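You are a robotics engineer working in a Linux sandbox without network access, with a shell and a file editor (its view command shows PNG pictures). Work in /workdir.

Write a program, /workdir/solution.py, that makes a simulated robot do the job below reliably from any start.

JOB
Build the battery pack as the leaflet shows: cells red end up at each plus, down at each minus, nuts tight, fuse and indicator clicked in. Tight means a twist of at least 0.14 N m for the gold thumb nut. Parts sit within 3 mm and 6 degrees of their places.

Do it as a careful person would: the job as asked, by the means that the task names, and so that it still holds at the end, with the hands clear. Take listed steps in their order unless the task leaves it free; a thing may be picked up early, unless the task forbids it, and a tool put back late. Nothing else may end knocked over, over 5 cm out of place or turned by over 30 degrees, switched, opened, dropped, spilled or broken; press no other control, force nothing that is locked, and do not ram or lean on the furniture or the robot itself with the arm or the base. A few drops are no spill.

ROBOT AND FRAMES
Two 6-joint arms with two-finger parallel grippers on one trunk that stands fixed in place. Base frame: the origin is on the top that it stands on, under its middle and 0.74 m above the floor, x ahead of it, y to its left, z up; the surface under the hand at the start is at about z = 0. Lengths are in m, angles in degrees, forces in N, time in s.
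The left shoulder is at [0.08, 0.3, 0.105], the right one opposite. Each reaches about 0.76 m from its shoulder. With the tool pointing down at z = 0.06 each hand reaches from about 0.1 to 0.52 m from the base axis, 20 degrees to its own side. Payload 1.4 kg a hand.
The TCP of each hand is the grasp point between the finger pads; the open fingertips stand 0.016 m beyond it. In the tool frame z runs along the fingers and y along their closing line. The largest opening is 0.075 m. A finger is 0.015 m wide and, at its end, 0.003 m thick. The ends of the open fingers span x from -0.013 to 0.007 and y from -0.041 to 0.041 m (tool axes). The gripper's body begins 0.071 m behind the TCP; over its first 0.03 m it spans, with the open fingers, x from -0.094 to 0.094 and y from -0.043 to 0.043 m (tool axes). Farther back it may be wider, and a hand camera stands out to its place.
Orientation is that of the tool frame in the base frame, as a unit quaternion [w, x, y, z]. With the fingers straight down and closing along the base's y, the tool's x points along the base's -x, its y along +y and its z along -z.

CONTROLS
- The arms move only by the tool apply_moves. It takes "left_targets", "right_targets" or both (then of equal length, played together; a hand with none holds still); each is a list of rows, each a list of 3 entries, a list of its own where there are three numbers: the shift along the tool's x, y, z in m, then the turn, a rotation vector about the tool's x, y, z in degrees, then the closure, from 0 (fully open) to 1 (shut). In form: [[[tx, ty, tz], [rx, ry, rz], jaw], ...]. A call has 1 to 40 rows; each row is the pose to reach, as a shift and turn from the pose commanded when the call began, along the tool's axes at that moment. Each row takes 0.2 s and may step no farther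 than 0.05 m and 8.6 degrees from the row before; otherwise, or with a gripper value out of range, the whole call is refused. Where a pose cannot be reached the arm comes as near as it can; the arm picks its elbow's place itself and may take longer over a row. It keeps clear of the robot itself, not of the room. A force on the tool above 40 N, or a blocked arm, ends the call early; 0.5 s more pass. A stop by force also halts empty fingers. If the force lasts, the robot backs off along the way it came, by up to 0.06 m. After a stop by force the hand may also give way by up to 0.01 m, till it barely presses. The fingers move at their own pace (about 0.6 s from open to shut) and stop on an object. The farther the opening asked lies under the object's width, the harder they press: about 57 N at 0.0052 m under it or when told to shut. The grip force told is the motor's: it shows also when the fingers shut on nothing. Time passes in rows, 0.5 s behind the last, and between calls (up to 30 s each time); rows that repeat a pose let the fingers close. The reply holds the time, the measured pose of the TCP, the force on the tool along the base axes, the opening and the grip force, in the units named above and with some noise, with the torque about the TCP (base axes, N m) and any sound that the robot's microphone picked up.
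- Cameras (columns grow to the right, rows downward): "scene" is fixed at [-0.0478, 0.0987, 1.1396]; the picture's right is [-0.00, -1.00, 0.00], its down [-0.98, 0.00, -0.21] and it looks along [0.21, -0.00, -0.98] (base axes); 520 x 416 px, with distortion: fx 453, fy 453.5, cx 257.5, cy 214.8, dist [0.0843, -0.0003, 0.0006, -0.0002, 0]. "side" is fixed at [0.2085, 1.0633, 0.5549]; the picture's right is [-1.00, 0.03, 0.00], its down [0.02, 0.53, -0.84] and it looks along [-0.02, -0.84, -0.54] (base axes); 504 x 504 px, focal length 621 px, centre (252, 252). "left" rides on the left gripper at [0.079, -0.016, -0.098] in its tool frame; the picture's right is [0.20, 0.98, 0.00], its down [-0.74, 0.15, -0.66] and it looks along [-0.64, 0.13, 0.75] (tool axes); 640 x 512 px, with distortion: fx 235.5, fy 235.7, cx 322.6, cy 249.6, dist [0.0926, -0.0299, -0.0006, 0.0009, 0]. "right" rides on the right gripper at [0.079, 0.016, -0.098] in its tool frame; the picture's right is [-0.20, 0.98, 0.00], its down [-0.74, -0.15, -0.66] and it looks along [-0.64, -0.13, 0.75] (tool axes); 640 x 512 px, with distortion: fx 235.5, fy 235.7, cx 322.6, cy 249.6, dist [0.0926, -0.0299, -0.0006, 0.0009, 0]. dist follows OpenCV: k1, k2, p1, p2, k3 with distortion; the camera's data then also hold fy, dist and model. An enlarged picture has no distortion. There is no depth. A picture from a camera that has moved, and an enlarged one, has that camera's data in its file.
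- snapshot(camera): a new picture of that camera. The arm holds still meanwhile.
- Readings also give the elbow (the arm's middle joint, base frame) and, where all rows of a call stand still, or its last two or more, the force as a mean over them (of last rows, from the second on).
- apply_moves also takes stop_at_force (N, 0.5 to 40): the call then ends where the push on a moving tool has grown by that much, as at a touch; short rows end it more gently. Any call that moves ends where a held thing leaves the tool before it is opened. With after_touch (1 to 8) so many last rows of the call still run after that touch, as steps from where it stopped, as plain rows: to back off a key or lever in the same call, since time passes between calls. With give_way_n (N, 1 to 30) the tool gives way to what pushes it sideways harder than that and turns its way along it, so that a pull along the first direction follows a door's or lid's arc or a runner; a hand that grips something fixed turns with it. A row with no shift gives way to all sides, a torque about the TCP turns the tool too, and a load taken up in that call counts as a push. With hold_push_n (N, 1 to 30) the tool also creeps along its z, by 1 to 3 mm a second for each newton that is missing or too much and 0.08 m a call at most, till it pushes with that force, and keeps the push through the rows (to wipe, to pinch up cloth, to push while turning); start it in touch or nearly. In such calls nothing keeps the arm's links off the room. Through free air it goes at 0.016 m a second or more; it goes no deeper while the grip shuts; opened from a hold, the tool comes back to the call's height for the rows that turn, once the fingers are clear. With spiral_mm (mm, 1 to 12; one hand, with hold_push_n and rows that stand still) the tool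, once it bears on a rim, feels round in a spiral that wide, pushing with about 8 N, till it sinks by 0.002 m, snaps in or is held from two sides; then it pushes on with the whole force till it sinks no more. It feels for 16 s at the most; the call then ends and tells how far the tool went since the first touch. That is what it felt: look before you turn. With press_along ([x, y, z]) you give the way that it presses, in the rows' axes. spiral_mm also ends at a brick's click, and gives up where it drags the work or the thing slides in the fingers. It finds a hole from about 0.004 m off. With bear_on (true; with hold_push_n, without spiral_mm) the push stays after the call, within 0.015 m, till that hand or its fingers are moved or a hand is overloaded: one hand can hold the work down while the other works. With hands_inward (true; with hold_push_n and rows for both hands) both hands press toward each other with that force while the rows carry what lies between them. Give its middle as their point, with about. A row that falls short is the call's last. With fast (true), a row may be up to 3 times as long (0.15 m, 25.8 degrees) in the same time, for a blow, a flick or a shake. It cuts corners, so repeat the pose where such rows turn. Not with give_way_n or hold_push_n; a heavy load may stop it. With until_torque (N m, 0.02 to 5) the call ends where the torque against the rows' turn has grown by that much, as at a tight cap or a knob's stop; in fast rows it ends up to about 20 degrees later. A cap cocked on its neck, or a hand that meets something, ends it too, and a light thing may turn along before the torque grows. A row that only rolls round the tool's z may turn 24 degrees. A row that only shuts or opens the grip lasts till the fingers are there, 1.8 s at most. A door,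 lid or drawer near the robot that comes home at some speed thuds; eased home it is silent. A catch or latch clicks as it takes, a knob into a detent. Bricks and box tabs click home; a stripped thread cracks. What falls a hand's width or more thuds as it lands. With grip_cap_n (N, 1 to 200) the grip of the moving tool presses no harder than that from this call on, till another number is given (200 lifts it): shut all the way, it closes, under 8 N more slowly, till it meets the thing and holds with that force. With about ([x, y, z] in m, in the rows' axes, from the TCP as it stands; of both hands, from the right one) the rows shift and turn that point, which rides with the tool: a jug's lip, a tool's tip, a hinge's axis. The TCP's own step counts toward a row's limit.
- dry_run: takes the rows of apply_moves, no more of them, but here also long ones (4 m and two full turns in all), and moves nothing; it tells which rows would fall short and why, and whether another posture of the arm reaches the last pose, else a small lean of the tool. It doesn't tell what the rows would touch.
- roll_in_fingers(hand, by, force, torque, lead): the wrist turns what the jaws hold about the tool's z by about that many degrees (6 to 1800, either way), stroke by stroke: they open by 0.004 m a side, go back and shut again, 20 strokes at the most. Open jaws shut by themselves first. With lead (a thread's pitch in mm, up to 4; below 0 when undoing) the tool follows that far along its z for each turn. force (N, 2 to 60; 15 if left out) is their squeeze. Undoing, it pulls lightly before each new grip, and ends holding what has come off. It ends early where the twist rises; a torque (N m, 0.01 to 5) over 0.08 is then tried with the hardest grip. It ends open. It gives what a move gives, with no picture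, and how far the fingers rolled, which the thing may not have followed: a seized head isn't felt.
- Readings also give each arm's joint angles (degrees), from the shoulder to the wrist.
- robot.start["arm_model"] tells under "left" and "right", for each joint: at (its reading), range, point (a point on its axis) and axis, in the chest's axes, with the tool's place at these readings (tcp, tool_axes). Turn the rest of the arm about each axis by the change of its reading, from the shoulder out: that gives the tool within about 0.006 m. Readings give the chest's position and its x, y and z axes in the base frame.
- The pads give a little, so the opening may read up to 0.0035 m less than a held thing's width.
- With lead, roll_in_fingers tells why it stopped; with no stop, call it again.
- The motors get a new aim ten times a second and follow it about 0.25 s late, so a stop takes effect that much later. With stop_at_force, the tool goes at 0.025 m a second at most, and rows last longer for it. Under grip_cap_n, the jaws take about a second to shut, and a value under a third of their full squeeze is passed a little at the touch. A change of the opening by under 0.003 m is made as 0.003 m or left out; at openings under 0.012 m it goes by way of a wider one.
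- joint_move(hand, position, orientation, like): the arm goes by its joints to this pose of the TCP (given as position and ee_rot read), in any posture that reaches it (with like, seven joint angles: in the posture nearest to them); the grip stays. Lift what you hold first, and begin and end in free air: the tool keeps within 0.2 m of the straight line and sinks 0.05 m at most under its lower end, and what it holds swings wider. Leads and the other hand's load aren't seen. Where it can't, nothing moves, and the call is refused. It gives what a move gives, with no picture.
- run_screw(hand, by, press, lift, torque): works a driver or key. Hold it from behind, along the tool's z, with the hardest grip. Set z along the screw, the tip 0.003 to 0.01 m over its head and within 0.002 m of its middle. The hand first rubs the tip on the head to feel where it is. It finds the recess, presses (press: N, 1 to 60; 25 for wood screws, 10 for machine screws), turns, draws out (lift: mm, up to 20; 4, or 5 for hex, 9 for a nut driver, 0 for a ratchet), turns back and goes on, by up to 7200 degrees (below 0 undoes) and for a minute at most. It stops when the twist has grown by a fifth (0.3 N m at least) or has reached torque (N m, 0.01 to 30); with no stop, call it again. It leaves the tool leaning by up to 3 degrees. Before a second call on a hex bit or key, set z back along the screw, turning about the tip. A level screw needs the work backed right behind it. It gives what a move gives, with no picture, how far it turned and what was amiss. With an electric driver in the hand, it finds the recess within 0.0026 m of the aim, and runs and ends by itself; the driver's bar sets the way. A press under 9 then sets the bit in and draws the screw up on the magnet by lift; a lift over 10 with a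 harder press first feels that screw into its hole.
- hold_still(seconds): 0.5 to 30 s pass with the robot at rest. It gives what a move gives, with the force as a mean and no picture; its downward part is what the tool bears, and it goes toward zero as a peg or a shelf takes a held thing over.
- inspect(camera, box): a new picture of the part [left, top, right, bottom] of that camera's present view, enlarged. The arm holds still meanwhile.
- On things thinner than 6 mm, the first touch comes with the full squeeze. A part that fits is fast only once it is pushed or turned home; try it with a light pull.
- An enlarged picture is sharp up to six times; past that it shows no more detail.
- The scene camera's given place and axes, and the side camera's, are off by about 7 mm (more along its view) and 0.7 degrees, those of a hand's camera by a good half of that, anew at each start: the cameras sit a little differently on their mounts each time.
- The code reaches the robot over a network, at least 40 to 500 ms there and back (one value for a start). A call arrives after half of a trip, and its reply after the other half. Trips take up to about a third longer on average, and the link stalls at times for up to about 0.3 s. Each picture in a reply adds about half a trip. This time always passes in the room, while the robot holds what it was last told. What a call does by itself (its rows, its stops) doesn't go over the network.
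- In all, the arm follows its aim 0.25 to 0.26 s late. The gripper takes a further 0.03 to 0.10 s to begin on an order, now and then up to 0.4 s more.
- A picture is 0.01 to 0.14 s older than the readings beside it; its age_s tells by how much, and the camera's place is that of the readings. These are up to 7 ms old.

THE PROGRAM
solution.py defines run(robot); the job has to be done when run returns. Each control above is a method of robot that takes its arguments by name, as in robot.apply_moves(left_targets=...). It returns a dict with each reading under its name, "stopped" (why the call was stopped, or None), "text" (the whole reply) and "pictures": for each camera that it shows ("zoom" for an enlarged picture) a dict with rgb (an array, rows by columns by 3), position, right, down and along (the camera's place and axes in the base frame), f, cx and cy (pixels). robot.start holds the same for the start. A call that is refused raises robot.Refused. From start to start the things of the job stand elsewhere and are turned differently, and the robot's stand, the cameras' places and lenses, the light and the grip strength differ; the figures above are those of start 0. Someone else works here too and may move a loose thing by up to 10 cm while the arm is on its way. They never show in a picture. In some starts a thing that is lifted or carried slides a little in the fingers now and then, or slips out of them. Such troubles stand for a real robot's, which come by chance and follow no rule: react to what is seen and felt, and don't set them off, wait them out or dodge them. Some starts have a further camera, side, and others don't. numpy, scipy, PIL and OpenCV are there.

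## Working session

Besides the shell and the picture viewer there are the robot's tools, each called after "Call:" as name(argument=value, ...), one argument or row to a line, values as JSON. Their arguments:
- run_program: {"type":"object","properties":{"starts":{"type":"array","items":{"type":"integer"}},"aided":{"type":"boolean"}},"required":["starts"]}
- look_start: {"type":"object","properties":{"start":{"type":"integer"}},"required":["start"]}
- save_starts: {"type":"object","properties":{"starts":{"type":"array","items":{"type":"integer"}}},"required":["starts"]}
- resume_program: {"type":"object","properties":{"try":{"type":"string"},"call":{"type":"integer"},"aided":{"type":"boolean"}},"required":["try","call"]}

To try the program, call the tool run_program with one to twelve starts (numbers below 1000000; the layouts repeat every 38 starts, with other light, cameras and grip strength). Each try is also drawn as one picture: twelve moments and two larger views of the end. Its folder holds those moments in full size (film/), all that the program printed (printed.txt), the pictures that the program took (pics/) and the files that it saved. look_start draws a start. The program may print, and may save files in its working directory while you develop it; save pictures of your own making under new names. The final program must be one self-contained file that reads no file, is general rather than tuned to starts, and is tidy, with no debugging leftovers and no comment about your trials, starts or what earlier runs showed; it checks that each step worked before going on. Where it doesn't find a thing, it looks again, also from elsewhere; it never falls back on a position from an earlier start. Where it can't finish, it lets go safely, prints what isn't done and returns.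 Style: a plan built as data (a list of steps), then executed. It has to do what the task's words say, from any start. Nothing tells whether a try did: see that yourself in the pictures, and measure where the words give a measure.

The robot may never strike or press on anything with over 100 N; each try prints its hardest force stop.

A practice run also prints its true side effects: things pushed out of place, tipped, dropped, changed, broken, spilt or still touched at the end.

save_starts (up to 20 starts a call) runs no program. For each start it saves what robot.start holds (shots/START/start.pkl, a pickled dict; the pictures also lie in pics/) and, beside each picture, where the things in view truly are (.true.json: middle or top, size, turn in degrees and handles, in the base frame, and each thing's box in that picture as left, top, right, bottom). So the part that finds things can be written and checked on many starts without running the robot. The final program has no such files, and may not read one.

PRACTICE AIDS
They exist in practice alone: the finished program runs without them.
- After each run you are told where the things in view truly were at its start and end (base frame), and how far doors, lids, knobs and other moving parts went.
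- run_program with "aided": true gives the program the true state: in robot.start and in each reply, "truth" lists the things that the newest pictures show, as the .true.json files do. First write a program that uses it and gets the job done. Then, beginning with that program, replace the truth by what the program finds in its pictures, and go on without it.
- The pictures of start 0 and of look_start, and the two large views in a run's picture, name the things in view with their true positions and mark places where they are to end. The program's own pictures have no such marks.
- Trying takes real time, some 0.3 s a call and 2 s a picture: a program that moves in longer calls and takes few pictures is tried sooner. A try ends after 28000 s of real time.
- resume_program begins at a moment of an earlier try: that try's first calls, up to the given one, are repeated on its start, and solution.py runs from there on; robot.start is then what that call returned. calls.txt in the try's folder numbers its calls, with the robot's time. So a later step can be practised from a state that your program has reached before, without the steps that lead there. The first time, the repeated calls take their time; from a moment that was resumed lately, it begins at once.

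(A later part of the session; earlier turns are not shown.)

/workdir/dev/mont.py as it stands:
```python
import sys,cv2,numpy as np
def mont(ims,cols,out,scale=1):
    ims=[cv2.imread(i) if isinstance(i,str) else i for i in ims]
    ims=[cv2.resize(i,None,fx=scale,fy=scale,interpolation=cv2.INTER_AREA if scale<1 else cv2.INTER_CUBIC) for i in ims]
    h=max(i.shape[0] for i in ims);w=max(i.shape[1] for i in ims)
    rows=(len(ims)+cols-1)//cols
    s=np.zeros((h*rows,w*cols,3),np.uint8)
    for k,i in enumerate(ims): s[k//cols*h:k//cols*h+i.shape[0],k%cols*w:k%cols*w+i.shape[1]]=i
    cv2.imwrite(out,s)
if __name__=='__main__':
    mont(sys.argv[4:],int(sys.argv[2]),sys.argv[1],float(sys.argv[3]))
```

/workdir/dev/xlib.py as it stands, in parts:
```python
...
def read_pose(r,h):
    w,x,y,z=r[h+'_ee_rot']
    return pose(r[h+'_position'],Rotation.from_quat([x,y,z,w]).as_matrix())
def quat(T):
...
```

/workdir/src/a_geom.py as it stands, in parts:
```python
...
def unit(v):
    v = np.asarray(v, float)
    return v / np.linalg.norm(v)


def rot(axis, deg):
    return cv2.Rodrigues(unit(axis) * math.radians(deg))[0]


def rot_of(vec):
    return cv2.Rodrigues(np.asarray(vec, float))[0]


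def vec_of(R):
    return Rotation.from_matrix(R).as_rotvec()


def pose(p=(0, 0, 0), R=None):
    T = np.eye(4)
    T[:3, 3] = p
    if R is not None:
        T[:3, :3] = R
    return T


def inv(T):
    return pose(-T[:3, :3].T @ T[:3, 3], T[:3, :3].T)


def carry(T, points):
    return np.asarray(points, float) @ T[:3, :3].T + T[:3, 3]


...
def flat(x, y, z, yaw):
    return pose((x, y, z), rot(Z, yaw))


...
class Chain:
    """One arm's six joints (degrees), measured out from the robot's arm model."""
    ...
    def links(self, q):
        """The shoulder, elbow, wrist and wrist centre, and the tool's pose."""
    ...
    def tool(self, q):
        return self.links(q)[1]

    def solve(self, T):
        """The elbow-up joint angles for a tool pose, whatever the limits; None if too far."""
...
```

View /workdir/view/a.png

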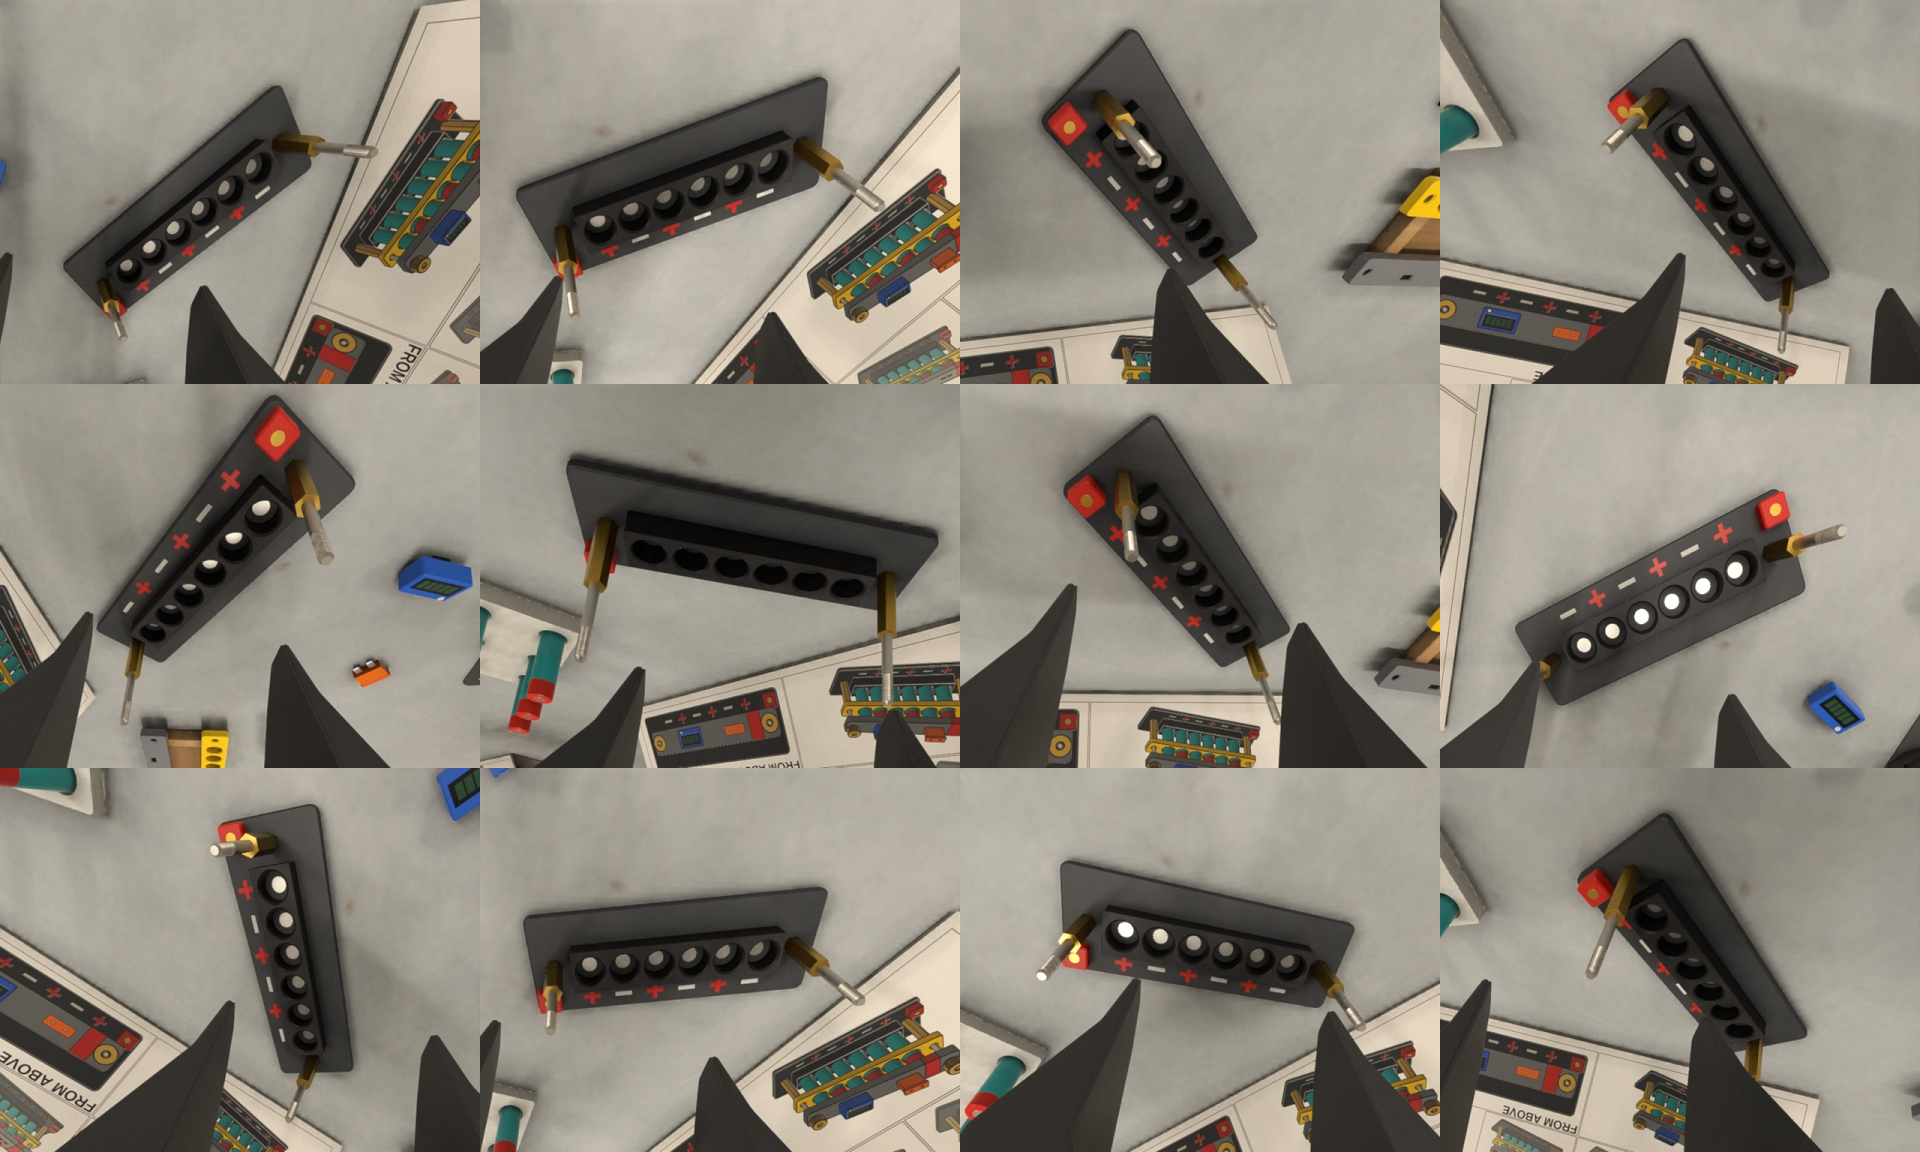

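```bash
cd /workdir/runs/007_start0; python3 ../../dev/mont.py ../../view/a.png 3 0.9 bridge0[013].png frame0[01].png fuse0[012].png indicator05.png
```

```text
(no output)
```

View /workdir/view/a.png

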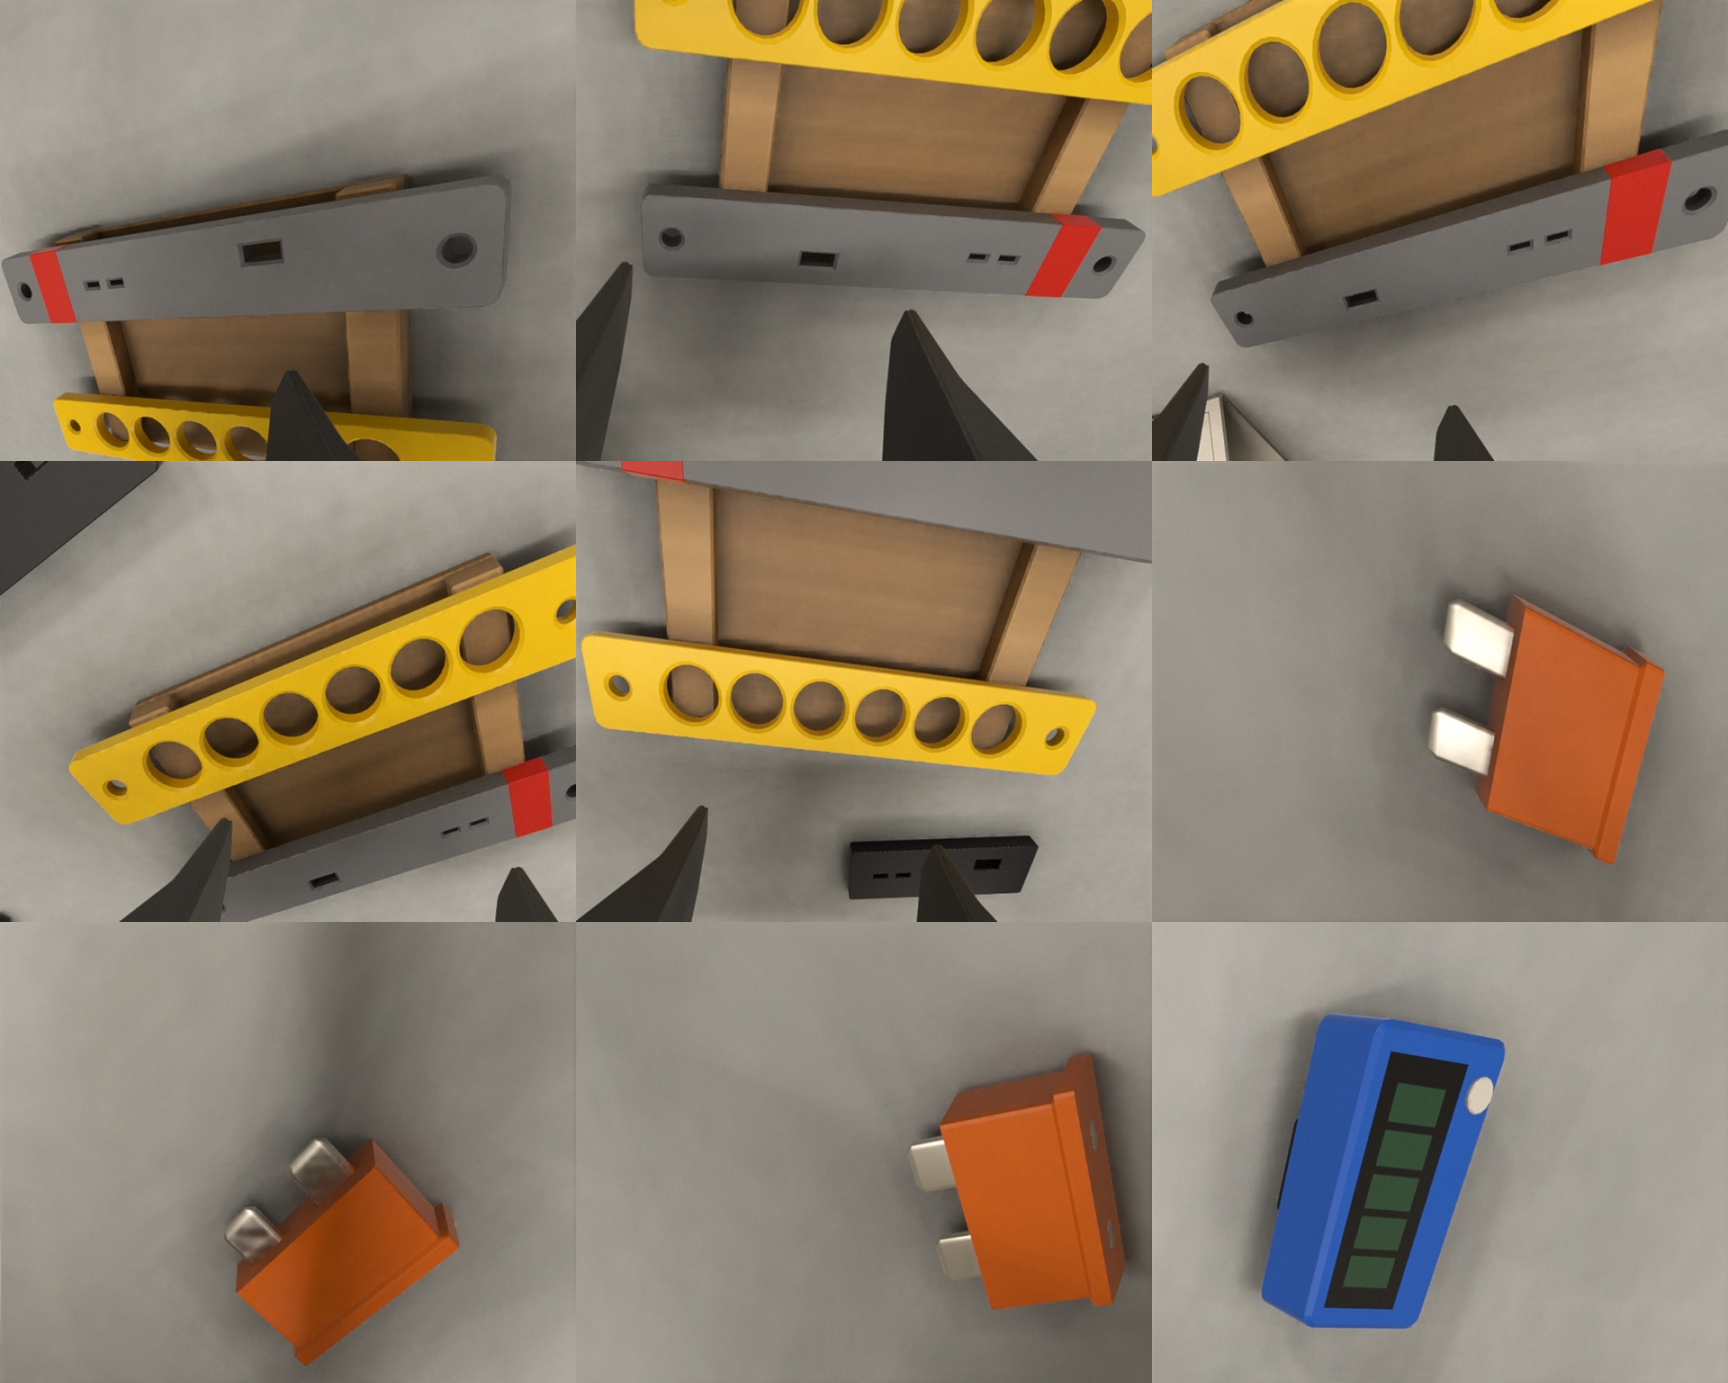

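```bash
cd /workdir; cat > src/b_sight.py <<'E'
import math

import cv2
import numpy as np
from scipy.spatial import ConvexHull

from a_geom import *

# ------------------------------------------------------------------- sight

MM = 0.001

# How the logarithm of red, green and blue rises from outside an outline to inside it.
CUES = {"red": (1.3, -1.3, 0), "teal": (-1.4, 1.4, 0), "yellow": (0.6, 0.6, -1.2),
        "gold": (1.6, 0.4, -2.0), "orange": (1.1, 0, -1.1), "blue": (-1.1, 0, 1.1),
        "green": (-3.0, 3.0, 0), "hole": (-0.6, -0.6, 1.2), "dark": (-0.9, -0.9, -0.9),
        "bright": (0.9, 0.9, 0.9), "any": (0, 0, 0), "none": (0, 0, 0)}


class View:
    """A picture with its camera."""

    def __init__(self, picture):
        self.rgb = picture["rgb"]
        axes = np.array([picture["right"], picture["down"], picture["along"]], float).T
        u, _, vt = np.linalg.svd(axes)
        self.told = pose(picture["position"], u @ vt)
        self.pose = self.told
        self.f = np.array([picture["f"], picture.get("fy", picture["f"])], float)
        self.c = np.array([picture["cx"], picture["cy"]], float)
        self.dist = np.array(picture.get("dist", np.zeros(5)), float)
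        self.size = np.array(self.rgb.shape[1::-1])
        self.smooth = cv2.GaussianBlur(self.rgb.astype(np.float32), (0, 0), 0.8)

    def pixels(self, points):
        """Pixels of points given in the camera's frame."""
        x = points[:, :2] / np.maximum(points[:, 2:], 1e-3)
        if self.dist.any():
            r2 = np.minimum((x * x).sum(1, keepdims=True), 3.0)
            x = x * (1 + self.dist[0] * r2 + self.dist[1] * r2 * r2)
        return x * self.f + self.c

    def project(self, points):
        return self.pixels(carry(inv(self.pose), np.atleast_2d(points)))

    def rays(self, uv):
        """Directions in the base frame through pixels."""
        seen = (np.atleast_2d(np.asarray(uv, float)) - self.c) / self.f
        x = seen
        for _ in range(8 if self.dist.any() else 0):
            r2 = np.minimum((x * x).sum(1, keepdims=True), 3.0)
            x = seen / (1 + self.dist[0] * r2 + self.dist[1] * r2 * r2)
        return np.c_[x, np.ones(len(x))] @ self.pose[:3, :3].T

    def at_height(self, uv, z):
        d = self.rays(uv)
        return self.pose[:3, 3] + d * ((z - self.pose[2, 3]) / np.minimum(d[:, 2:], -1e-3))

    def within(self, uv, margin=0):
        return ((uv >= margin) & (uv <= self.size - 1 - margin)).all(-1)


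class Solid:
    """A convex piece of a thing, given by its corners in mm."""

    def __init__(self, corners, cue):
        self.corners = np.asarray(corners, float) * MM
        self.cue = cue
        self.planes = np.unique(ConvexHull(self.corners).equations.round(7), axis=0)
        self.middle = (self.corners.min(0) + self.corners.max(0)) / 2
        self.radius = np.linalg.norm(self.corners - self.middle, axis=1).max()

    def crossing(self, eye, points, grow=0.0):
        """Which rays from the eye through the points meet it, and where first (1: at the point)."""
        d = points - eye
        to = self.middle - eye
        near = to @ to - (d @ to) ** 2 / (d * d).sum(1) < (self.radius + abs(grow)) ** 2
        hit, first = np.zeros(len(d), bool), np.full(len(d), np.inf)
        if near.any():
            slope = d[near] @ self.planes[:, :3].T
            t = (grow - self.planes[:, 3] - self.planes[:, :3] @ eye) / np.where(slope == 0, 1e-12, slope)
            enter = np.where(slope < 0, t, -np.inf).max(1)
            leave = np.where(slope >= 0, t, np.inf).min(1)
            hit[near] = (enter < leave) & (leave > 0)
            first[near] = enter
        return hit, first


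class Mark:
    """A flat outline on a thing (mm, anticlockwise from outside), maybe seen through a window."""

    def __init__(self, outline, cue, window=None):
        self.outline = np.asarray(outline, float) * MM
        self.cue = cue
        self.window = None if window is None else np.asarray(window, float) * MM
        spokes = self.outline - self.outline.mean(0)
        self.normal = unit(np.cross(spokes, np.roll(spokes, -1, 0)).sum(0))


class Shape:
    def __init__(self, solids, marks=()):
        self.solids, self.marks = list(solids), list(marks)
        self.corners = np.vstack([s.corners for s in self.solids])


def ring(x, y, z, r, n=24, phase=0.0):
    a = np.radians(phase) + np.arange(n) * 2 * math.pi / n
    return np.c_[x + r * np.cos(a), y + r * np.sin(a), np.full(n, float(z))]


def oblong(x, y, z, length, width, round_by=0.0):
    signs = ((1, 1), (-1, 1), (-1, -1), (1, -1))
    steps = (0, 30, 60, 90) if round_by else (0,)
    return np.array([[x + i * (length / 2 - round_by) + round_by * math.cos(math.radians(90 * k + a)),
                      y + j * (width / 2 - round_by) + round_by * math.sin(math.radians(90 * k + a)), z]
                     for k, (i, j) in enumerate(signs) for a in steps])


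def block(x, y, z0, z1, length, width, cue, round_by=0.0, bevel=0.0):
    layers = [(z0 + bevel, 0), (z1 - bevel, 0)] + ([(z0, bevel), (z1, bevel)] if bevel else [])
    return Solid(np.vstack([oblong(x, y, z, length - 2 * b, width - 2 * b, max(round_by - b, 0))
                            for z, b in layers]), cue)


def turned(x, y, profile, cue, n=24, phase=0.0):
    return Solid(np.vstack([ring(x, y, z, r, n, phase) for z, r in profile]), cue)


def along_outline(loop, uv, spacing):
    """Points at even spacing in the picture round a closed loop, and the loop's direction there."""
    step = np.roll(loop, -1, 0) - loop
    length = np.linalg.norm(np.roll(uv, -1, 0) - uv, axis=1)
    ends = np.cumsum(length)
    count = int(min(max(ends[-1] / spacing, 8), 400))
    s = (np.arange(count) + 0.5) * ends[-1] / count
    k = np.minimum(np.searchsorted(ends, s), len(loop) - 1)
    part = 1 - (ends[k] - s) / np.maximum(length[k], 1e-9)
    return loop[k] + step[k] * part[:, None], step[k]


def seen_through(eye, points, loop):
    """Which rays from the eye through the points pass inside a convex loop."""
    sides = np.cross(loop - eye, np.roll(loop, -1, 0) - eye)
    side = (points - eye) @ sides.T
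    return (side > 0).all(1) | (side < 0).all(1)


def outlines(view, shape, T, others=(), spacing=5.0):
    """The shape's visible outline points at the pose T (camera frame).

    Gives the points (shape's frame), the outward normals in the picture and the cues."""
    eye = inv(T)[:3, 3]
    found = []

    def add(loop, cue, own=None, through=None, depth=None):
        uv = view.pixels(carry(T, loop))
        p, d = along_outline(loop, uv, spacing)
        if through is not None:
            keep = seen_through(eye, p, through)
            p, d = p[keep], d[keep]
        area = np.sum(uv[:, 0] * np.roll(uv[:, 1], -1) - uv[:, 1] * np.roll(uv[:, 0], -1))
        near = np.ones(len(p)) if depth is None else (depth[0] - eye) @ depth[1] / ((p - eye) @ depth[1])
        found.append((p, d * np.sign(area), [cue] * len(p), np.full(len(p), -1 if own is None else own), near))

    for k, solid in enumerate(shape.solids):
        local = carry(T, solid.corners)
        if solid.cue != "none" and local[:, 2].min() > 0.01:
            flat_uv = (local[:, :2] / local[:, 2:]).astype(np.float32)
            add(solid.corners[cv2.convexHull(flat_uv * 1000, returnPoints=False)[:, 0]], solid.cue, own=k)
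    for mark in shape.marks:
        if unit(eye - mark.outline[0]) @ mark.normal > 0.15 and carry(T, mark.outline)[:, 2].min() > 0.01:
            if mark.window is None:
                add(mark.outline, mark.cue)
            else:
                add(mark.outline, mark.cue, through=mark.window, depth=(mark.window[0], mark.normal))
                add(mark.window, mark.cue, through=mark.outline)
    if not found:
        return np.zeros((0, 3)), np.zeros((0, 2)), np.array([], str)
    p, d, cue, own, near = (np.concatenate([f[i] for f in found]) for i in range(5))
    local = carry(T, p)
    keep = view.within(view.pixels(local), 3)
    reach = np.linalg.norm(p - eye, axis=1)
    for k, solid in enumerate(shape.solids):
        hit, first = solid.crossing(eye, p)
        hidden = hit & (first < near - np.where(own < 0, 0.003, 0.0003) / reach)
        keep &= (own == k) | ~(hidden | (hit & (own >= 0) & (cue == solid.cue)))
    for other, where, grow in others:
        back = inv(where)
        there = carry(back, local)
        for solid in other.solids:
            hit, first = solid.crossing(back[:3, 3], there, grow)
            keep &= ~(hit & (first < near + grow / reach))
    p, d, cue, local = p[keep], d[keep], cue[keep], local[keep]
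    ahead = local + d @ T[:3, :3].T * (1e-4 / np.linalg.norm(d, axis=1, keepdims=True))
    t = view.pixels(ahead) - view.pixels(local)
    t /= np.maximum(np.linalg.norm(t, axis=1, keepdims=True), 1e-9)
    return p, np.c_[t[:, 1], -t[:, 0]], cue


def edge_profiles(view, uv, normal, cue, reach):
    """How well an edge of the right kind shows at each pixel step along each normal."""
    steps = np.arange(-reach - 3, reach + 4)
    grid = (uv[:, None] + normal[:, None] * steps[None, :, None]).astype(np.float32)
    colour = cv2.remap(view.smooth, grid[..., 0], grid[..., 1], cv2.INTER_LINEAR, borderMode=cv2.BORDER_REPLICATE)
    slope = np.linalg.norm(colour[:, 4:-2] - colour[:, 2:-4], axis=2)
    log = np.log(colour + 12)
    rise = log[:, 1:-5] - log[:, 5:-1]
    kinds = np.array([CUES[c] for c in cue])
    fit = np.einsum("nkc,nc->nk", rise, kinds)
    plain = ~kinds.any(1)
    fit[plain] = np.linalg.norm(rise[plain], axis=2) * 1.5
    return np.clip(fit / 0.5, 0, 1) * slope / (slope + 8), slope


def edge_peaks(strength, slope):
    """The same with only the edges' middles kept, and the middles' exact places."""
    left, mid, right = slope[:, :-2], slope[:, 1:-1], slope[:, 2:]
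    peak = (mid >= left) & (mid > right)
    place = np.arange(mid.shape[1]) - mid.shape[1] // 2 + 0.5 * (right - left) / np.maximum(2 * mid - left - right, 1e-6) * peak
    return strength[:, 1:-1] * peak, place


def nudge(T, step):
    """A pose shifted and turned in its own frame."""
    return T @ pose(step[:3], rot_of(step[3:]))


def offset(A, B):
    D = inv(A) @ B
    return np.r_[D[:3, 3], vec_of(D[:3, :3])]


def edge_slopes(view, T, p, normal):
    """How far each outline point moves along its normal as the shape is nudged."""
    local = carry(T, p)
    uv = view.pixels(local)
    by_local = np.stack([((view.pixels(local + 1e-5 * e) - uv) * normal).sum(1) / 1e-5 for e in np.eye(3)], 1)
    by_own = by_local @ T[:3, :3]
    return uv, np.c_[by_own, np.cross(p, by_own)]


class Fit:
    """A shape's pose in a camera's frame, what the picture tells of it, and how well it matched."""

    def __init__(self, T, information=None, score=0.0, count=0):
        self.T, self.score, self.count = T, score, count
        self.information = np.zeros((6, 6)) if information is None else information


def fit_shape(view, shape, guess, spread, others=(), seed=0):
    """Lay a shape's outlines on the picture's edges, from a guess with the covariance spread."""
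    rng = np.random.default_rng(seed)
    prior = np.linalg.inv(spread)
    T, doubt = guess, spread
    for count, wide in ((1500, 1.0), (1000, 0.16), (600, 0.16)):
        p, normal, cue = outlines(view, shape, T, others, spacing=9)
        if len(p) < 10:
            return Fit(guess)
        doubt = doubt * wide
        uv, J = edge_slopes(view, T, p, normal)
        loose = float(np.sqrt(np.einsum("ni,ij,nj->n", J, doubt, J).mean()))
        if loose < 1.5:
            break
        reach = int(min(3.5 * loose + 4, 150))
        strength = edge_profiles(view, uv, normal, cue, reach)[0]
        blur = max(loose / 4, 1.0)
        strength = cv2.GaussianBlur(cv2.dilate(strength, np.ones((1, 2 * int(blur) + 1))), (0, 1), blur / 2)
        trials = rng.standard_normal((count, 6)) @ np.linalg.cholesky(doubt).T * 1.2
        trials[0] = 0
        at = np.clip(np.rint(trials @ J.T).astype(int) + reach, 0, 2 * reach)
        total = trials + offset(guess, T)
        merit = strength[np.arange(len(p)), at].mean(1) - 0.002 * np.einsum("ni,ij,nj->n", total, prior, total)
        T = nudge(T, trials[np.argsort(-merit)[:3]].mean(0) if wide < 1 else trials[merit.argmax()])
    for width in (6.0, 4.0, 2.5, 1.6, 1.2):
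        p, normal, cue = outlines(view, shape, T, others)
        if len(p) < 10:
            return Fit(guess)
        uv, J = edge_slopes(view, T, p, normal)
        strength, place = edge_peaks(*edge_profiles(view, uv, normal, cue, int(3 * width) + 2))
        step, rows, behind = np.zeros(6), np.arange(len(p)), offset(guess, T)
        for _ in range(4):
            miss = place - (J @ step)[:, None]
            like = strength * np.exp(-0.5 * (miss / width) ** 2)
            best = like.argmax(1)
            weight = like[rows, best]
            information = (J.T * weight) @ J * EDGE_TRUST
            step = np.linalg.solve(information + prior,
                                   (J.T * weight) @ place[rows, best] * EDGE_TRUST - prior @ behind)
        T = nudge(T, step)
    return Fit(T, information, float(np.minimum(weight / 0.5, 1).mean()), len(p))


EDGE_TRUST = 0.3


def spread_of(shift, turn):
    """A covariance from the likely shifts (mm) and turns (degrees) along a thing's own axes."""
    return np.diag(np.r_[np.broadcast_to(shift, 3) * MM, np.radians(np.broadcast_to(turn, 3))] ** 2)


def adjoint(T):
    """Turns a nudge in the frame T into the same nudge in T's parent frame."""
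    R, (x, y, z) = T[:3, :3], T[:3, 3]
    A = np.zeros((6, 6))
    A[:3, :3] = A[3:, 3:] = R
    A[:3, 3:] = np.array([[0, -z, y], [z, 0, -x], [-y, x, 0]]) @ R
    return A
E
cat > dev/geo.py <<'E'
import sys,glob,pickle,time; sys.path[:0]=['/workdir/src','/workdir/dev']
from b_sight import *
from mont import mont
np.set_printoptions(precision=3,suppress=True,linewidth=200)
def cross_mark(x,y,z,l,w):
    a,b=l/2,w/2
    return np.array([[x+i,y+j,z] for i,j in((a,b),(b,b),(b,a),(-b,a),(-b,b),(-a,b),(-a,-b),(-b,-b),(-b,-a),(b,-a),(b,-b),(a,-b))])
BASE=dict(pz=5,pr=5,pb=0.5,bl=140,bw=26,bz=17,pitch=23,disc=4.5,dz=5,mouth=9.6,mz=15.5,sx=82,hexr=5.5,hexz=48,sr=3,my=-23.5,ml=12,mw=3,nl=12,nw=3,tx=-87,ty=-23,tl=14,tz=12,td=3.5,ph=0,tip=2)
def base(g):
    g=type('G',(),g)
    xs=(np.arange(6)-2.5)*g.pitch
    S=[block(0,0,0,g.pz,196,68,'dark',g.pr,g.pb),block(0,0,g.pz,g.bz,g.bl,g.bw,'dark'),block(g.tx,g.ty,g.pz,g.tz,g.tl,g.tl,'red',1.5,0.5)]
    for x in(-g.sx,g.sx): S+=[turned(x,0,[(g.pz,g.hexr),(g.hexz,g.hexr)],'gold',6,g.ph),turned(x,0,[(g.hexz,g.sr),(90,g.sr),(92,g.tip)],'any',16)]
    M=[Mark(ring(x,0,g.dz,g.disc),'bright',ring(x,0,g.mz,g.mouth)) for x in xs]
    M+=[Mark(cross_mark(x,g.my,g.pz,g.ml,g.mw),'red') if i%2==0 else Mark(oblong(x,g.my,g.pz,g.nl,g.nw),'bright') for i,x in enumerate(xs)]
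    M+=[Mark(ring(g.tx,g.ty,g.tz,g.td),'bright')]
    return Shape(S,M)
def draw(view,shape,T,others=(),scale=1,im=None,col=(0,255,0)):
    if im is None: im=cv2.resize(view.rgb[:,:,::-1],None,fx=scale,fy=scale,interpolation=cv2.INTER_CUBIC)
    p,n,c=outlines(view,shape,T,others,spacing=4/scale*1.5)
    if len(p):
      for u,v in (view.pixels(carry(T,p))+0.5)*scale-0.5: cv2.circle(im,(int(round(u*8)),int(round(v*8))),6,col,-1,cv2.LINE_AA,3)
    return im
def cam_spread(T,shift,turn):
    A=adjoint(inv(T)); return A@spread_of(shift,turn)@A.T
if __name__=='__main__':
    log=pickle.load(open('runs/007_start0/log.pkl','rb'))
    sh=base(BASE); ims=[];out=[]
    for e in log:
        if e['tag']=='pic' and e['name'].startswith('base'):
            v=View(e['pic']); G=inv(v.pose)@flat(0.321,0.236,0,44)
            t=time.time();f=fit_shape(v,sh,G,cam_spread(G,6,2.5))
            D=inv(G@inv(f.T)); 
            print(e['name'],round(f.score,2),f.count,round(time.time()-t,2),offset(v.pose,flat(0.321,0.236,0,44)@inv(f.T))*([1000]*3+[57.3]*3))
            ims.append(draw(v,sh,f.T,im=draw(v,sh,G,col=(255,0,255))));out.append((e,f.T))
    mont(ims[:6],3,'view/a.png'); pickle.dump(out,open('dev/basefits.pkl','wb'))
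E
python3 dev/geo.py
```

```text
base00 0.93 420 0.06 [-2.17  -1.289 -1.561  2.51   0.213 -1.492]
base01 0.85 492 0.06 [-4.173 -1.504 -0.318  2.587  0.338 -0.811]
base02 0.85 456 0.05 [-6.016  2.076  6.109  1.144  3.229  0.95 ]
base03 0.89 431 0.05 [-7.298  0.596  1.218  1.882  1.89  -0.54 ]
base04 0.85 520 0.05 [-10.8    -3.877   5.925  -1.533   3.104   1.248]
base05 0.69 454 0.05 [-13.327   7.253   5.478   3.29    1.687  -2.251]
base06 0.87 464 0.05 [-6.173  1.162  3.83   1.083  2.913  0.562]
base07 0.86 489 0.05 [-10.266  -3.79    2.051  -0.375   3.215  -0.194]
base08 0.92 423 0.05 [-10.222   2.936   1.456   1.513   2.604  -0.817]
base09 0.9 462 0.05 [-3.65   0.66  -0.648  2.563  1.337 -1.109]
base10 0.89 464 0.05 [-4.789  4.183  0.06   2.283  1.046 -0.823]
base11 0.71 440 0.05 [-1.755 -8.879  3.801  0.301  2.717  0.097]
base12 0.79 552 0.06 [-11.006  -3.875   3.319  -1.622   2.569   0.233]
base13 0.79 451 0.05 [-6.413  1.975  0.724  1.911  0.384 -1.655]
base14 0.81 456 0.05 [-0.806 -0.894 -0.228  2.126 -0.759 -1.943]
base15 0.77 474 0.05 [-6.827  0.376  1.314  0.344  0.768 -2.849]
base16 0.89 443 0.05 [-3.723  1.613 -1.161  2.265  1.009 -1.957]
base17 0.91 468 0.05 [-10.124   1.499   3.207   0.712   3.041   0.543]
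base18 0.78 479 0.06 [-6.317  2.306  0.832  1.113  1.1   -2.289]
base19 0.89 417 0.05 [-5.611 -2.593 -0.086  0.63  -0.352 -2.823]
base20 0.9 481 0.05 [-13.235  -4.22    2.96   -0.718   3.751  -0.212]
base21 0.77 534 0.06 [-4.286 -6.719  3.712  1.228  2.671  0.809]
base22 0.85 437 0.06 [-6.938  0.937  0.794  1.816  2.195 -0.985]
base23 0.84 498 0.05 [-2.931  1.031 -0.563  2.073  0.093 -1.984]
base24 0.82 627 0.07 [-7.487 -6.579  8.212 -1.919  2.41   1.392]
base25 0.82 489 0.06 [-2.21   2.069  0.106  2.177 -0.169 -1.408]
base26 0.84 543 0.06 [-5.742  1.581  0.988  2.444  1.367  0.105]
base27 0.9 473 0.05 [-5.194  5.009  0.117  2.46   1.71  -0.702]
base28 0.8 520 0.05 [-5.381 -0.41  -0.309  2.467  1.407 -1.022]
base29 0.9 459 0.05 [-8.996  0.849  3.357  0.122  3.015  0.602]
```

View /workdir/view/a.png

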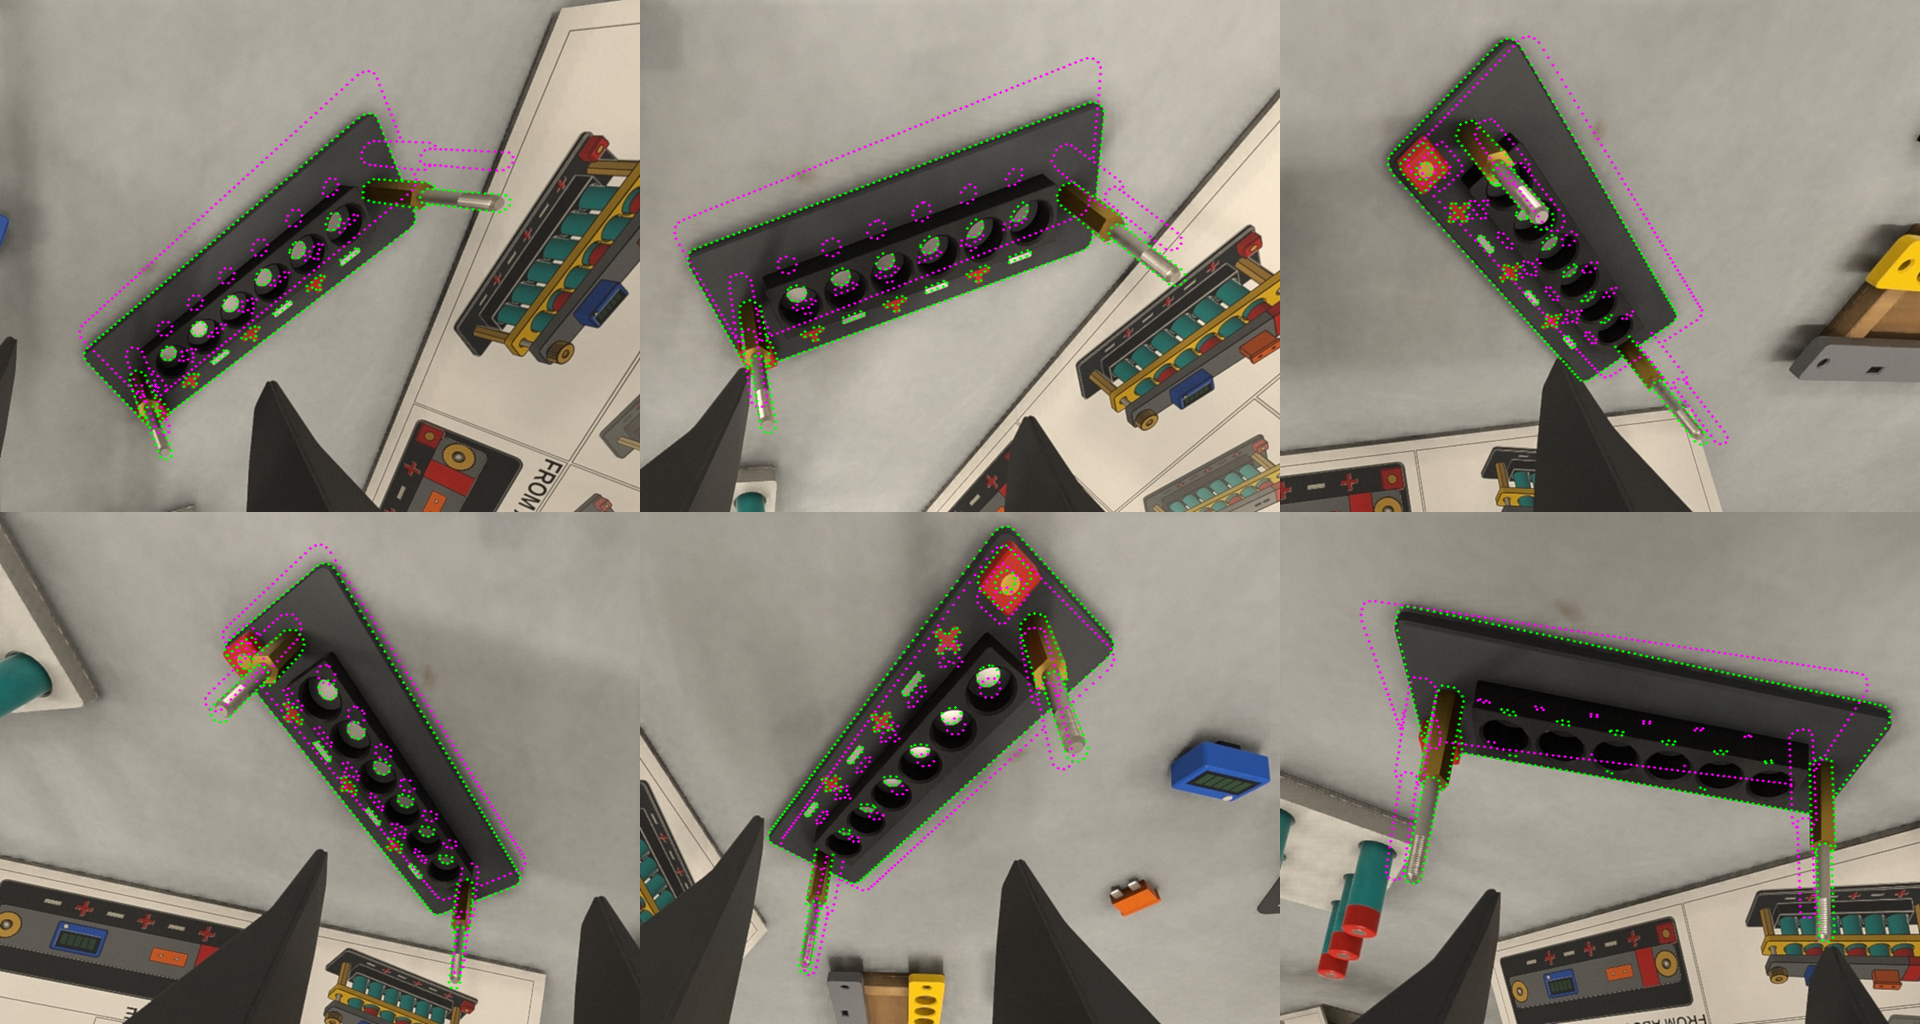

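```bash
cd /workdir; cat > dev/opt.py <<'E'
from geo import *
def merit(views,Ts,sh,width=0.9,others=None):
    tot=0;n=0
    for i,(v,T) in enumerate(zip(views,Ts)):
        p,nr,c=outlines(v,sh,T,others[i] if others else (),spacing=4)
        if len(p)<5: continue
        s,pl=edge_peaks(*edge_profiles(v,v.pixels(carry(T,p)),nr,c,8))
        like=(np.minimum(s/0.5,1)*(0.7*np.exp(-0.5*(pl/width)**2)+0.3*np.exp(-0.5*(pl/width/3)**2))).max(1)
        tot+=(like-0.45).sum(); n+=len(p)
    return tot/len(views)
def optimise(build,g,views,Ts,fixed=(),steps=(1,0.5,0.25,0.12),width=0.9,others=None,sp=(1,0.5)):
    g=dict(g)
    for st in steps:
      for rep in range(2):
        sh=build(g)
        Ts=[fit_shape(v,sh,T,spread_of(*sp),others[i] if others else ()).T for i,(v,T) in enumerate(zip(views,Ts))]
        best=merit(views,Ts,sh,width,others)
        for k in g:
            if k in fixed: continue
            s=st*(0.3 if k=='pitch' else 10 if k=='ph' else 1)
            for d in(s,-s):
                moved=False
                while True:
                    h=dict(g);h[k]+=d
                    try: m=merit(views,Ts,build(h),width,others)
                    except Exception: break
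                    if m>best+1e-3: g,best,moved=h,m,True
                    else: break
                if moved: break
      print(st,round(best,1),{k:round(v,2) for k,v in g.items()},flush=True)
    return g,Ts
if __name__=='__main__':
    fits=pickle.load(open('dev/basefits.pkl','rb'))
    sel=fits[::2]
    g,Ts=optimise(base,dict(BASE,bz=18,mz=17),[View(e['pic']) for e,T in sel],[T for e,T in sel])
    pickle.dump(g,open('dev/g_base.pkl','wb'))
E
cd /workdir; time python3 dev/opt.py
```

```text
1 222.4 {'pz': 5, 'pr': 5, 'pb': 0.5, 'bl': 140, 'bw': 27, 'bz': 18, 'pitch': 23, 'disc': 5.5, 'dz': 5, 'mouth': 9.6, 'mz': 18, 'sx': 82, 'hexr': 5.5, 'hexz': 46, 'sr': 3, 'my': -24.5, 'ml': 12, 'mw': 3, 'nl': 12, 'nw': 3, 'tx': -87, 'ty': -23, 'tl': 14, 'tz': 15, 'td': 2.5, 'ph': -10, 'tip': 0}
0.5 262.4 {'pz': 5, 'pr': 5, 'pb': 0.5, 'bl': 140, 'bw': 27.5, 'bz': 18, 'pitch': 23, 'disc': 5.0, 'dz': 5.5, 'mouth': 9.6, 'mz': 18, 'sx': 82, 'hexr': 6.0, 'hexz': 45.5, 'sr': 3, 'my': -24.0, 'ml': 12.5, 'mw': 3, 'nl': 12.5, 'nw': 3.5, 'tx': -87, 'ty': -23, 'tl': 14, 'tz': 15, 'td': 2.5, 'ph': 0.0, 'tip': 0}
0.25 265.4 {'pz': 5, 'pr': 5, 'pb': 0.5, 'bl': 140, 'bw': 27.75, 'bz': 18, 'pitch': 23, 'disc': 5.0, 'dz': 5.5, 'mouth': 9.6, 'mz': 18, 'sx': 82, 'hexr': 6.0, 'hexz': 45.25, 'sr': 3, 'my': -24.0, 'ml': 12.5, 'mw': 3.25, 'nl': 12.5, 'nw': 3.25, 'tx': -87.5, 'ty': -22.75, 'tl': 14.5, 'tz': 15.25, 'td': 3.0, 'ph': 0.0, 'tip': 0}
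0.12 281.1 {'pz': 5.24, 'pr': 5.24, 'pb': 0.74, 'bl': 140.12, 'bw': 27.63, 'bz': 18, 'pitch': 23, 'disc': 5.12, 'dz': 5.38, 'mouth': 9.6, 'mz': 18, 'sx': 82, 'hexr': 6.0, 'hexz': 45.37, 'sr': 3, 'my': -24.12, 'ml': 12.5, 'mw': 3.13, 'nl': 12.38, 'nw': 3.25, 'tx': -87.86, 'ty': -22.15, 'tl': 15.58, 'tz': 15.25, 'td': 3.48, 'ph': 0.0, 'tip': 0.0}
real	0m40.898s
user	0m45.872s
sys	0m0.096s
```

```bash
cd /workdir; cat > dev/armfit.py <<'E'
from geo import *
from scipy.optimize import least_squares
from xlib import read_pose
g=pickle.load(open('dev/g_base.pkl','rb')); g.update(pz=5,pr=5,tx=-88,ty=-22,tl=16,tz=15,my=-24,tip=1.5)
sh=base(g)
fits=pickle.load(open('dev/basefits.pkl','rb'))
log=pickle.load(open('runs/007_start0/log.pkl','rb'))
st=pickle.load(open('shots/0/start.pkl','rb'))
c=Chain(st['arm_model']['left'],np.array(st['chest position']))
data=[]
M=[]
for e,T in fits:
    v=View(e['pic']); f=fit_shape(v,sh,T,spread_of(2,1))
    M.append(inv(read_pose(e['r'],'left'))@v.told)
M0=pose(np.mean([m[:3,3] for m in M],0),Rotation.from_matrix([m[:3,:3] for m in M]).mean().as_matrix())
print(M0.round(5).tolist(),np.std([offset(M0,m) for m in M],0)*([1000]*3+[57.3]*3))
prevq={}
last=None
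for k,e in enumerate(log):
    q=np.delete(e['r']['left_joint angles'],2)
    if e['tag']=='pic': prevq[e['name']]=np.delete(log[k-2]['r']['left_joint angles'],2)
for e,T in fits:
    v=View(e['pic']); f=fit_shape(v,sh,T,spread_of(2,1))
    q=c.solve(v.told@inv(M0))
    data.append((q,f.T,f.information,np.sign(q-prevq[e['name']]),f.score))
pickle.dump((data,M0),open('dev/armdata.pkl','wb'))
def torques(q):
    J,T=c.links(q)
    pts=[(J[0]+J[1])/2,(J[1]+J[2])/2,J[2],J[3],carry(T,[-0.02,0,-0.09])]
    ms=[1.4,1.0,0.45,0.4,0.9]
    sw=rot(Z,c.sense[0]*q[0]); ay=sw[:,1]
    a4=sw@rot(Y,q[1]+q[2]+q[3]-180)@X*c.sense[1]; a5=-T[:3,2]*c.sense[2]
    tq=lambda o,a,k:sum(np.cross(p-o,[0,0,-9.81*m])@a for p,m in list(zip(pts,ms))[k:])
    return np.array([0,tq(J[0],ay,0),tq(J[1],ay,1),tq(J[2],ay,3),tq(J[3],a4,4),tq(J[3],a5,4)])
def run(use):
    def res(x,raw=False):
        out=[]
        for q,T,I,sg,sc in data:
            tau=torques(q)
            dq=x[:6]+('comp' in use)*x[15:21]*tau+('play' in use)*x[21:27]*np.tanh(tau/0.05)+('dir' in use)*x[27:33]*sg+('gain' in use)*x[33:39]*(q-[0,20,90,70,90,0])/57.3
            C=c.tool(q+dq)@nudge(M0,x[6:12]*([1e-3]*3+[1/57.3]*3))
            B=flat(0.321+x[12]*1e-3,0.236+x[13]*1e-3,0,44+x[14])
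            out.append(offset(C,B@inv(T))*([1000]*3+[57.3]*3))
        out=np.array(out)
        if raw: return out
        return np.r_[(out/[.7,.7,.7,.2,.2,.2]).ravel(),x[:6]/3,x[6:9]/4,x[9:12]/0.5,x[12:15]/0.4,x[15:]/2]
    r=least_squares(res,np.zeros(39),loss='soft_l1')
    x=r.x;print(use,'rms',res(x,True).std(0),'\n off',x[:6],'mount',x[6:12],'base',x[12:15],'\n comp',x[15:21],'play',x[21:27],'\n dir',x[27:33],'gain',x[33:39])
    return x
for use in([],['comp'],['play'],['comp','play'],['comp','play','dir'],['comp','play','dir','gain']): x=run(use)
E
python3 dev/armfit.py
```

```text
[[0.20239, -0.73816, -0.64356, 0.0789], [0.97931, 0.15311, 0.13236, -0.01612], [0.00083, -0.65703, 0.75387, -0.09765], [0.0, 0.0, 0.0, 1.0]] [0.4059 0.4503 0.3737 0.0692 0.0764 0.0799]
[] rms [1.5242 2.4059 1.0621 0.4734 0.2342 0.1976] 
 off [-0.0175  0.3205  0.4677  1.7449  0.4192  1.2575] mount [-4.7336 -0.1155 -0.2739 -0.1447  0.2857  0.3968] base [-8.1102  0.1825 -0.4124] 
 comp [0. 0. 0. 0. 0. 0.] play [0. 0. 0. 0. 0. 0.] 
 dir [0. 0. 0. 0. 0. 0.] gain [0. 0. 0. 0. 0. 0.]
['comp'] rms [1.3493 2.4381 1.0351 0.4364 0.2547 0.2306] 
 off [-0.0143  0.357  -0.4844  1.7571  0.4348  1.303 ] mount [-4.7686 -0.1657 -0.2245 -0.1764  0.2493  0.3528] base [-8.1853  0.1787 -0.3767] 
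 comp [-0.     -0.008   0.1735  0.5203 -0.5892  1.0933] play [0. 0. 0. 0. 0. 0.] 
 dir [0. 0. 0. 0. 0. 0.] gain [0. 0. 0. 0. 0. 0.]
['play'] rms [1.3895 2.4083 1.0004 0.4565 0.2445 0.2068] 
 off [-0.0079  0.1992  0.3278  1.7953  0.4494  1.2857] mount [-4.7774 -0.2397 -0.2137 -0.1693  0.2477  0.3522] base [-8.4085  0.182  -0.4043] 
 comp [-0. -0.  0.  0. -0.  0.] play [-0.      0.0884  0.1452  0.1328 -0.0773  0.1387] 
 dir [0. 0. 0. 0. 0. 0.] gain [0. 0. 0. 0. 0. 0.]
['comp', 'play'] rms [1.354  2.439  1.0282 0.4279 0.2531 0.2254] 
 off [-0.0089  0.232  -0.4527  1.7649  0.4417  1.301 ] mount [-4.787  -0.1687 -0.2359 -0.1774  0.2412  0.3441] base [-8.3073  0.1797 -0.3844] 
 comp [ 0.     -0.0075  0.2071  0.2723 -1.0662 -0.0999] play [ 0.      0.1029 -0.1999  0.0573  0.1189  0.1132] 
 dir [0. 0. 0. 0. 0. 0.] gain [0. 0. 0. 0. 0. 0.]
['comp', 'play', 'dir'] rms [1.3538 2.4391 1.0023 0.4297 0.2479 0.2053] 
 off [-0.0465  0.3191 -0.1323  1.69    0.4242  1.3069] mount [-4.671  -0.0253 -0.5097 -0.1769  0.2474  0.3486] base [-7.6629  0.1754 -0.3541] 
 comp [ 0.     -0.0038  0.1115  0.2908 -1.0483  0.1605] play [-0.      0.1414 -0.0587  0.0137  0.1202  0.0769] 
 dir [-0.1221  0.0181  0.0571 -0.0227  0.0191 -0.0196] gain [0. 0. 0. 0. 0. 0.]
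['comp', 'play', 'dir', 'gain'] rms [1.2495 2.4939 0.9598 0.4331 0.2453 0.2071] 
 off [-0.0769  0.6284 -0.6206  1.5752  0.4254  1.3585] mount [-4.5408 -0.1375 -0.5222 -0.102   0.2825  0.3832] base [-8.3109  0.1768 -0.3625] 
 comp [-0.     -0.0682  0.2501  0.5338 -0.6094  0.0187] play [-0.      0.276  -0.2726  0.0045  0.1412  0.1823] 
 dir [-0.152   0.0177  0.0446 -0.0472 -0.0032 -0.0592] gain [0.3003 0.6548 0.1358 0.8863 0.4833 0.0586]
```

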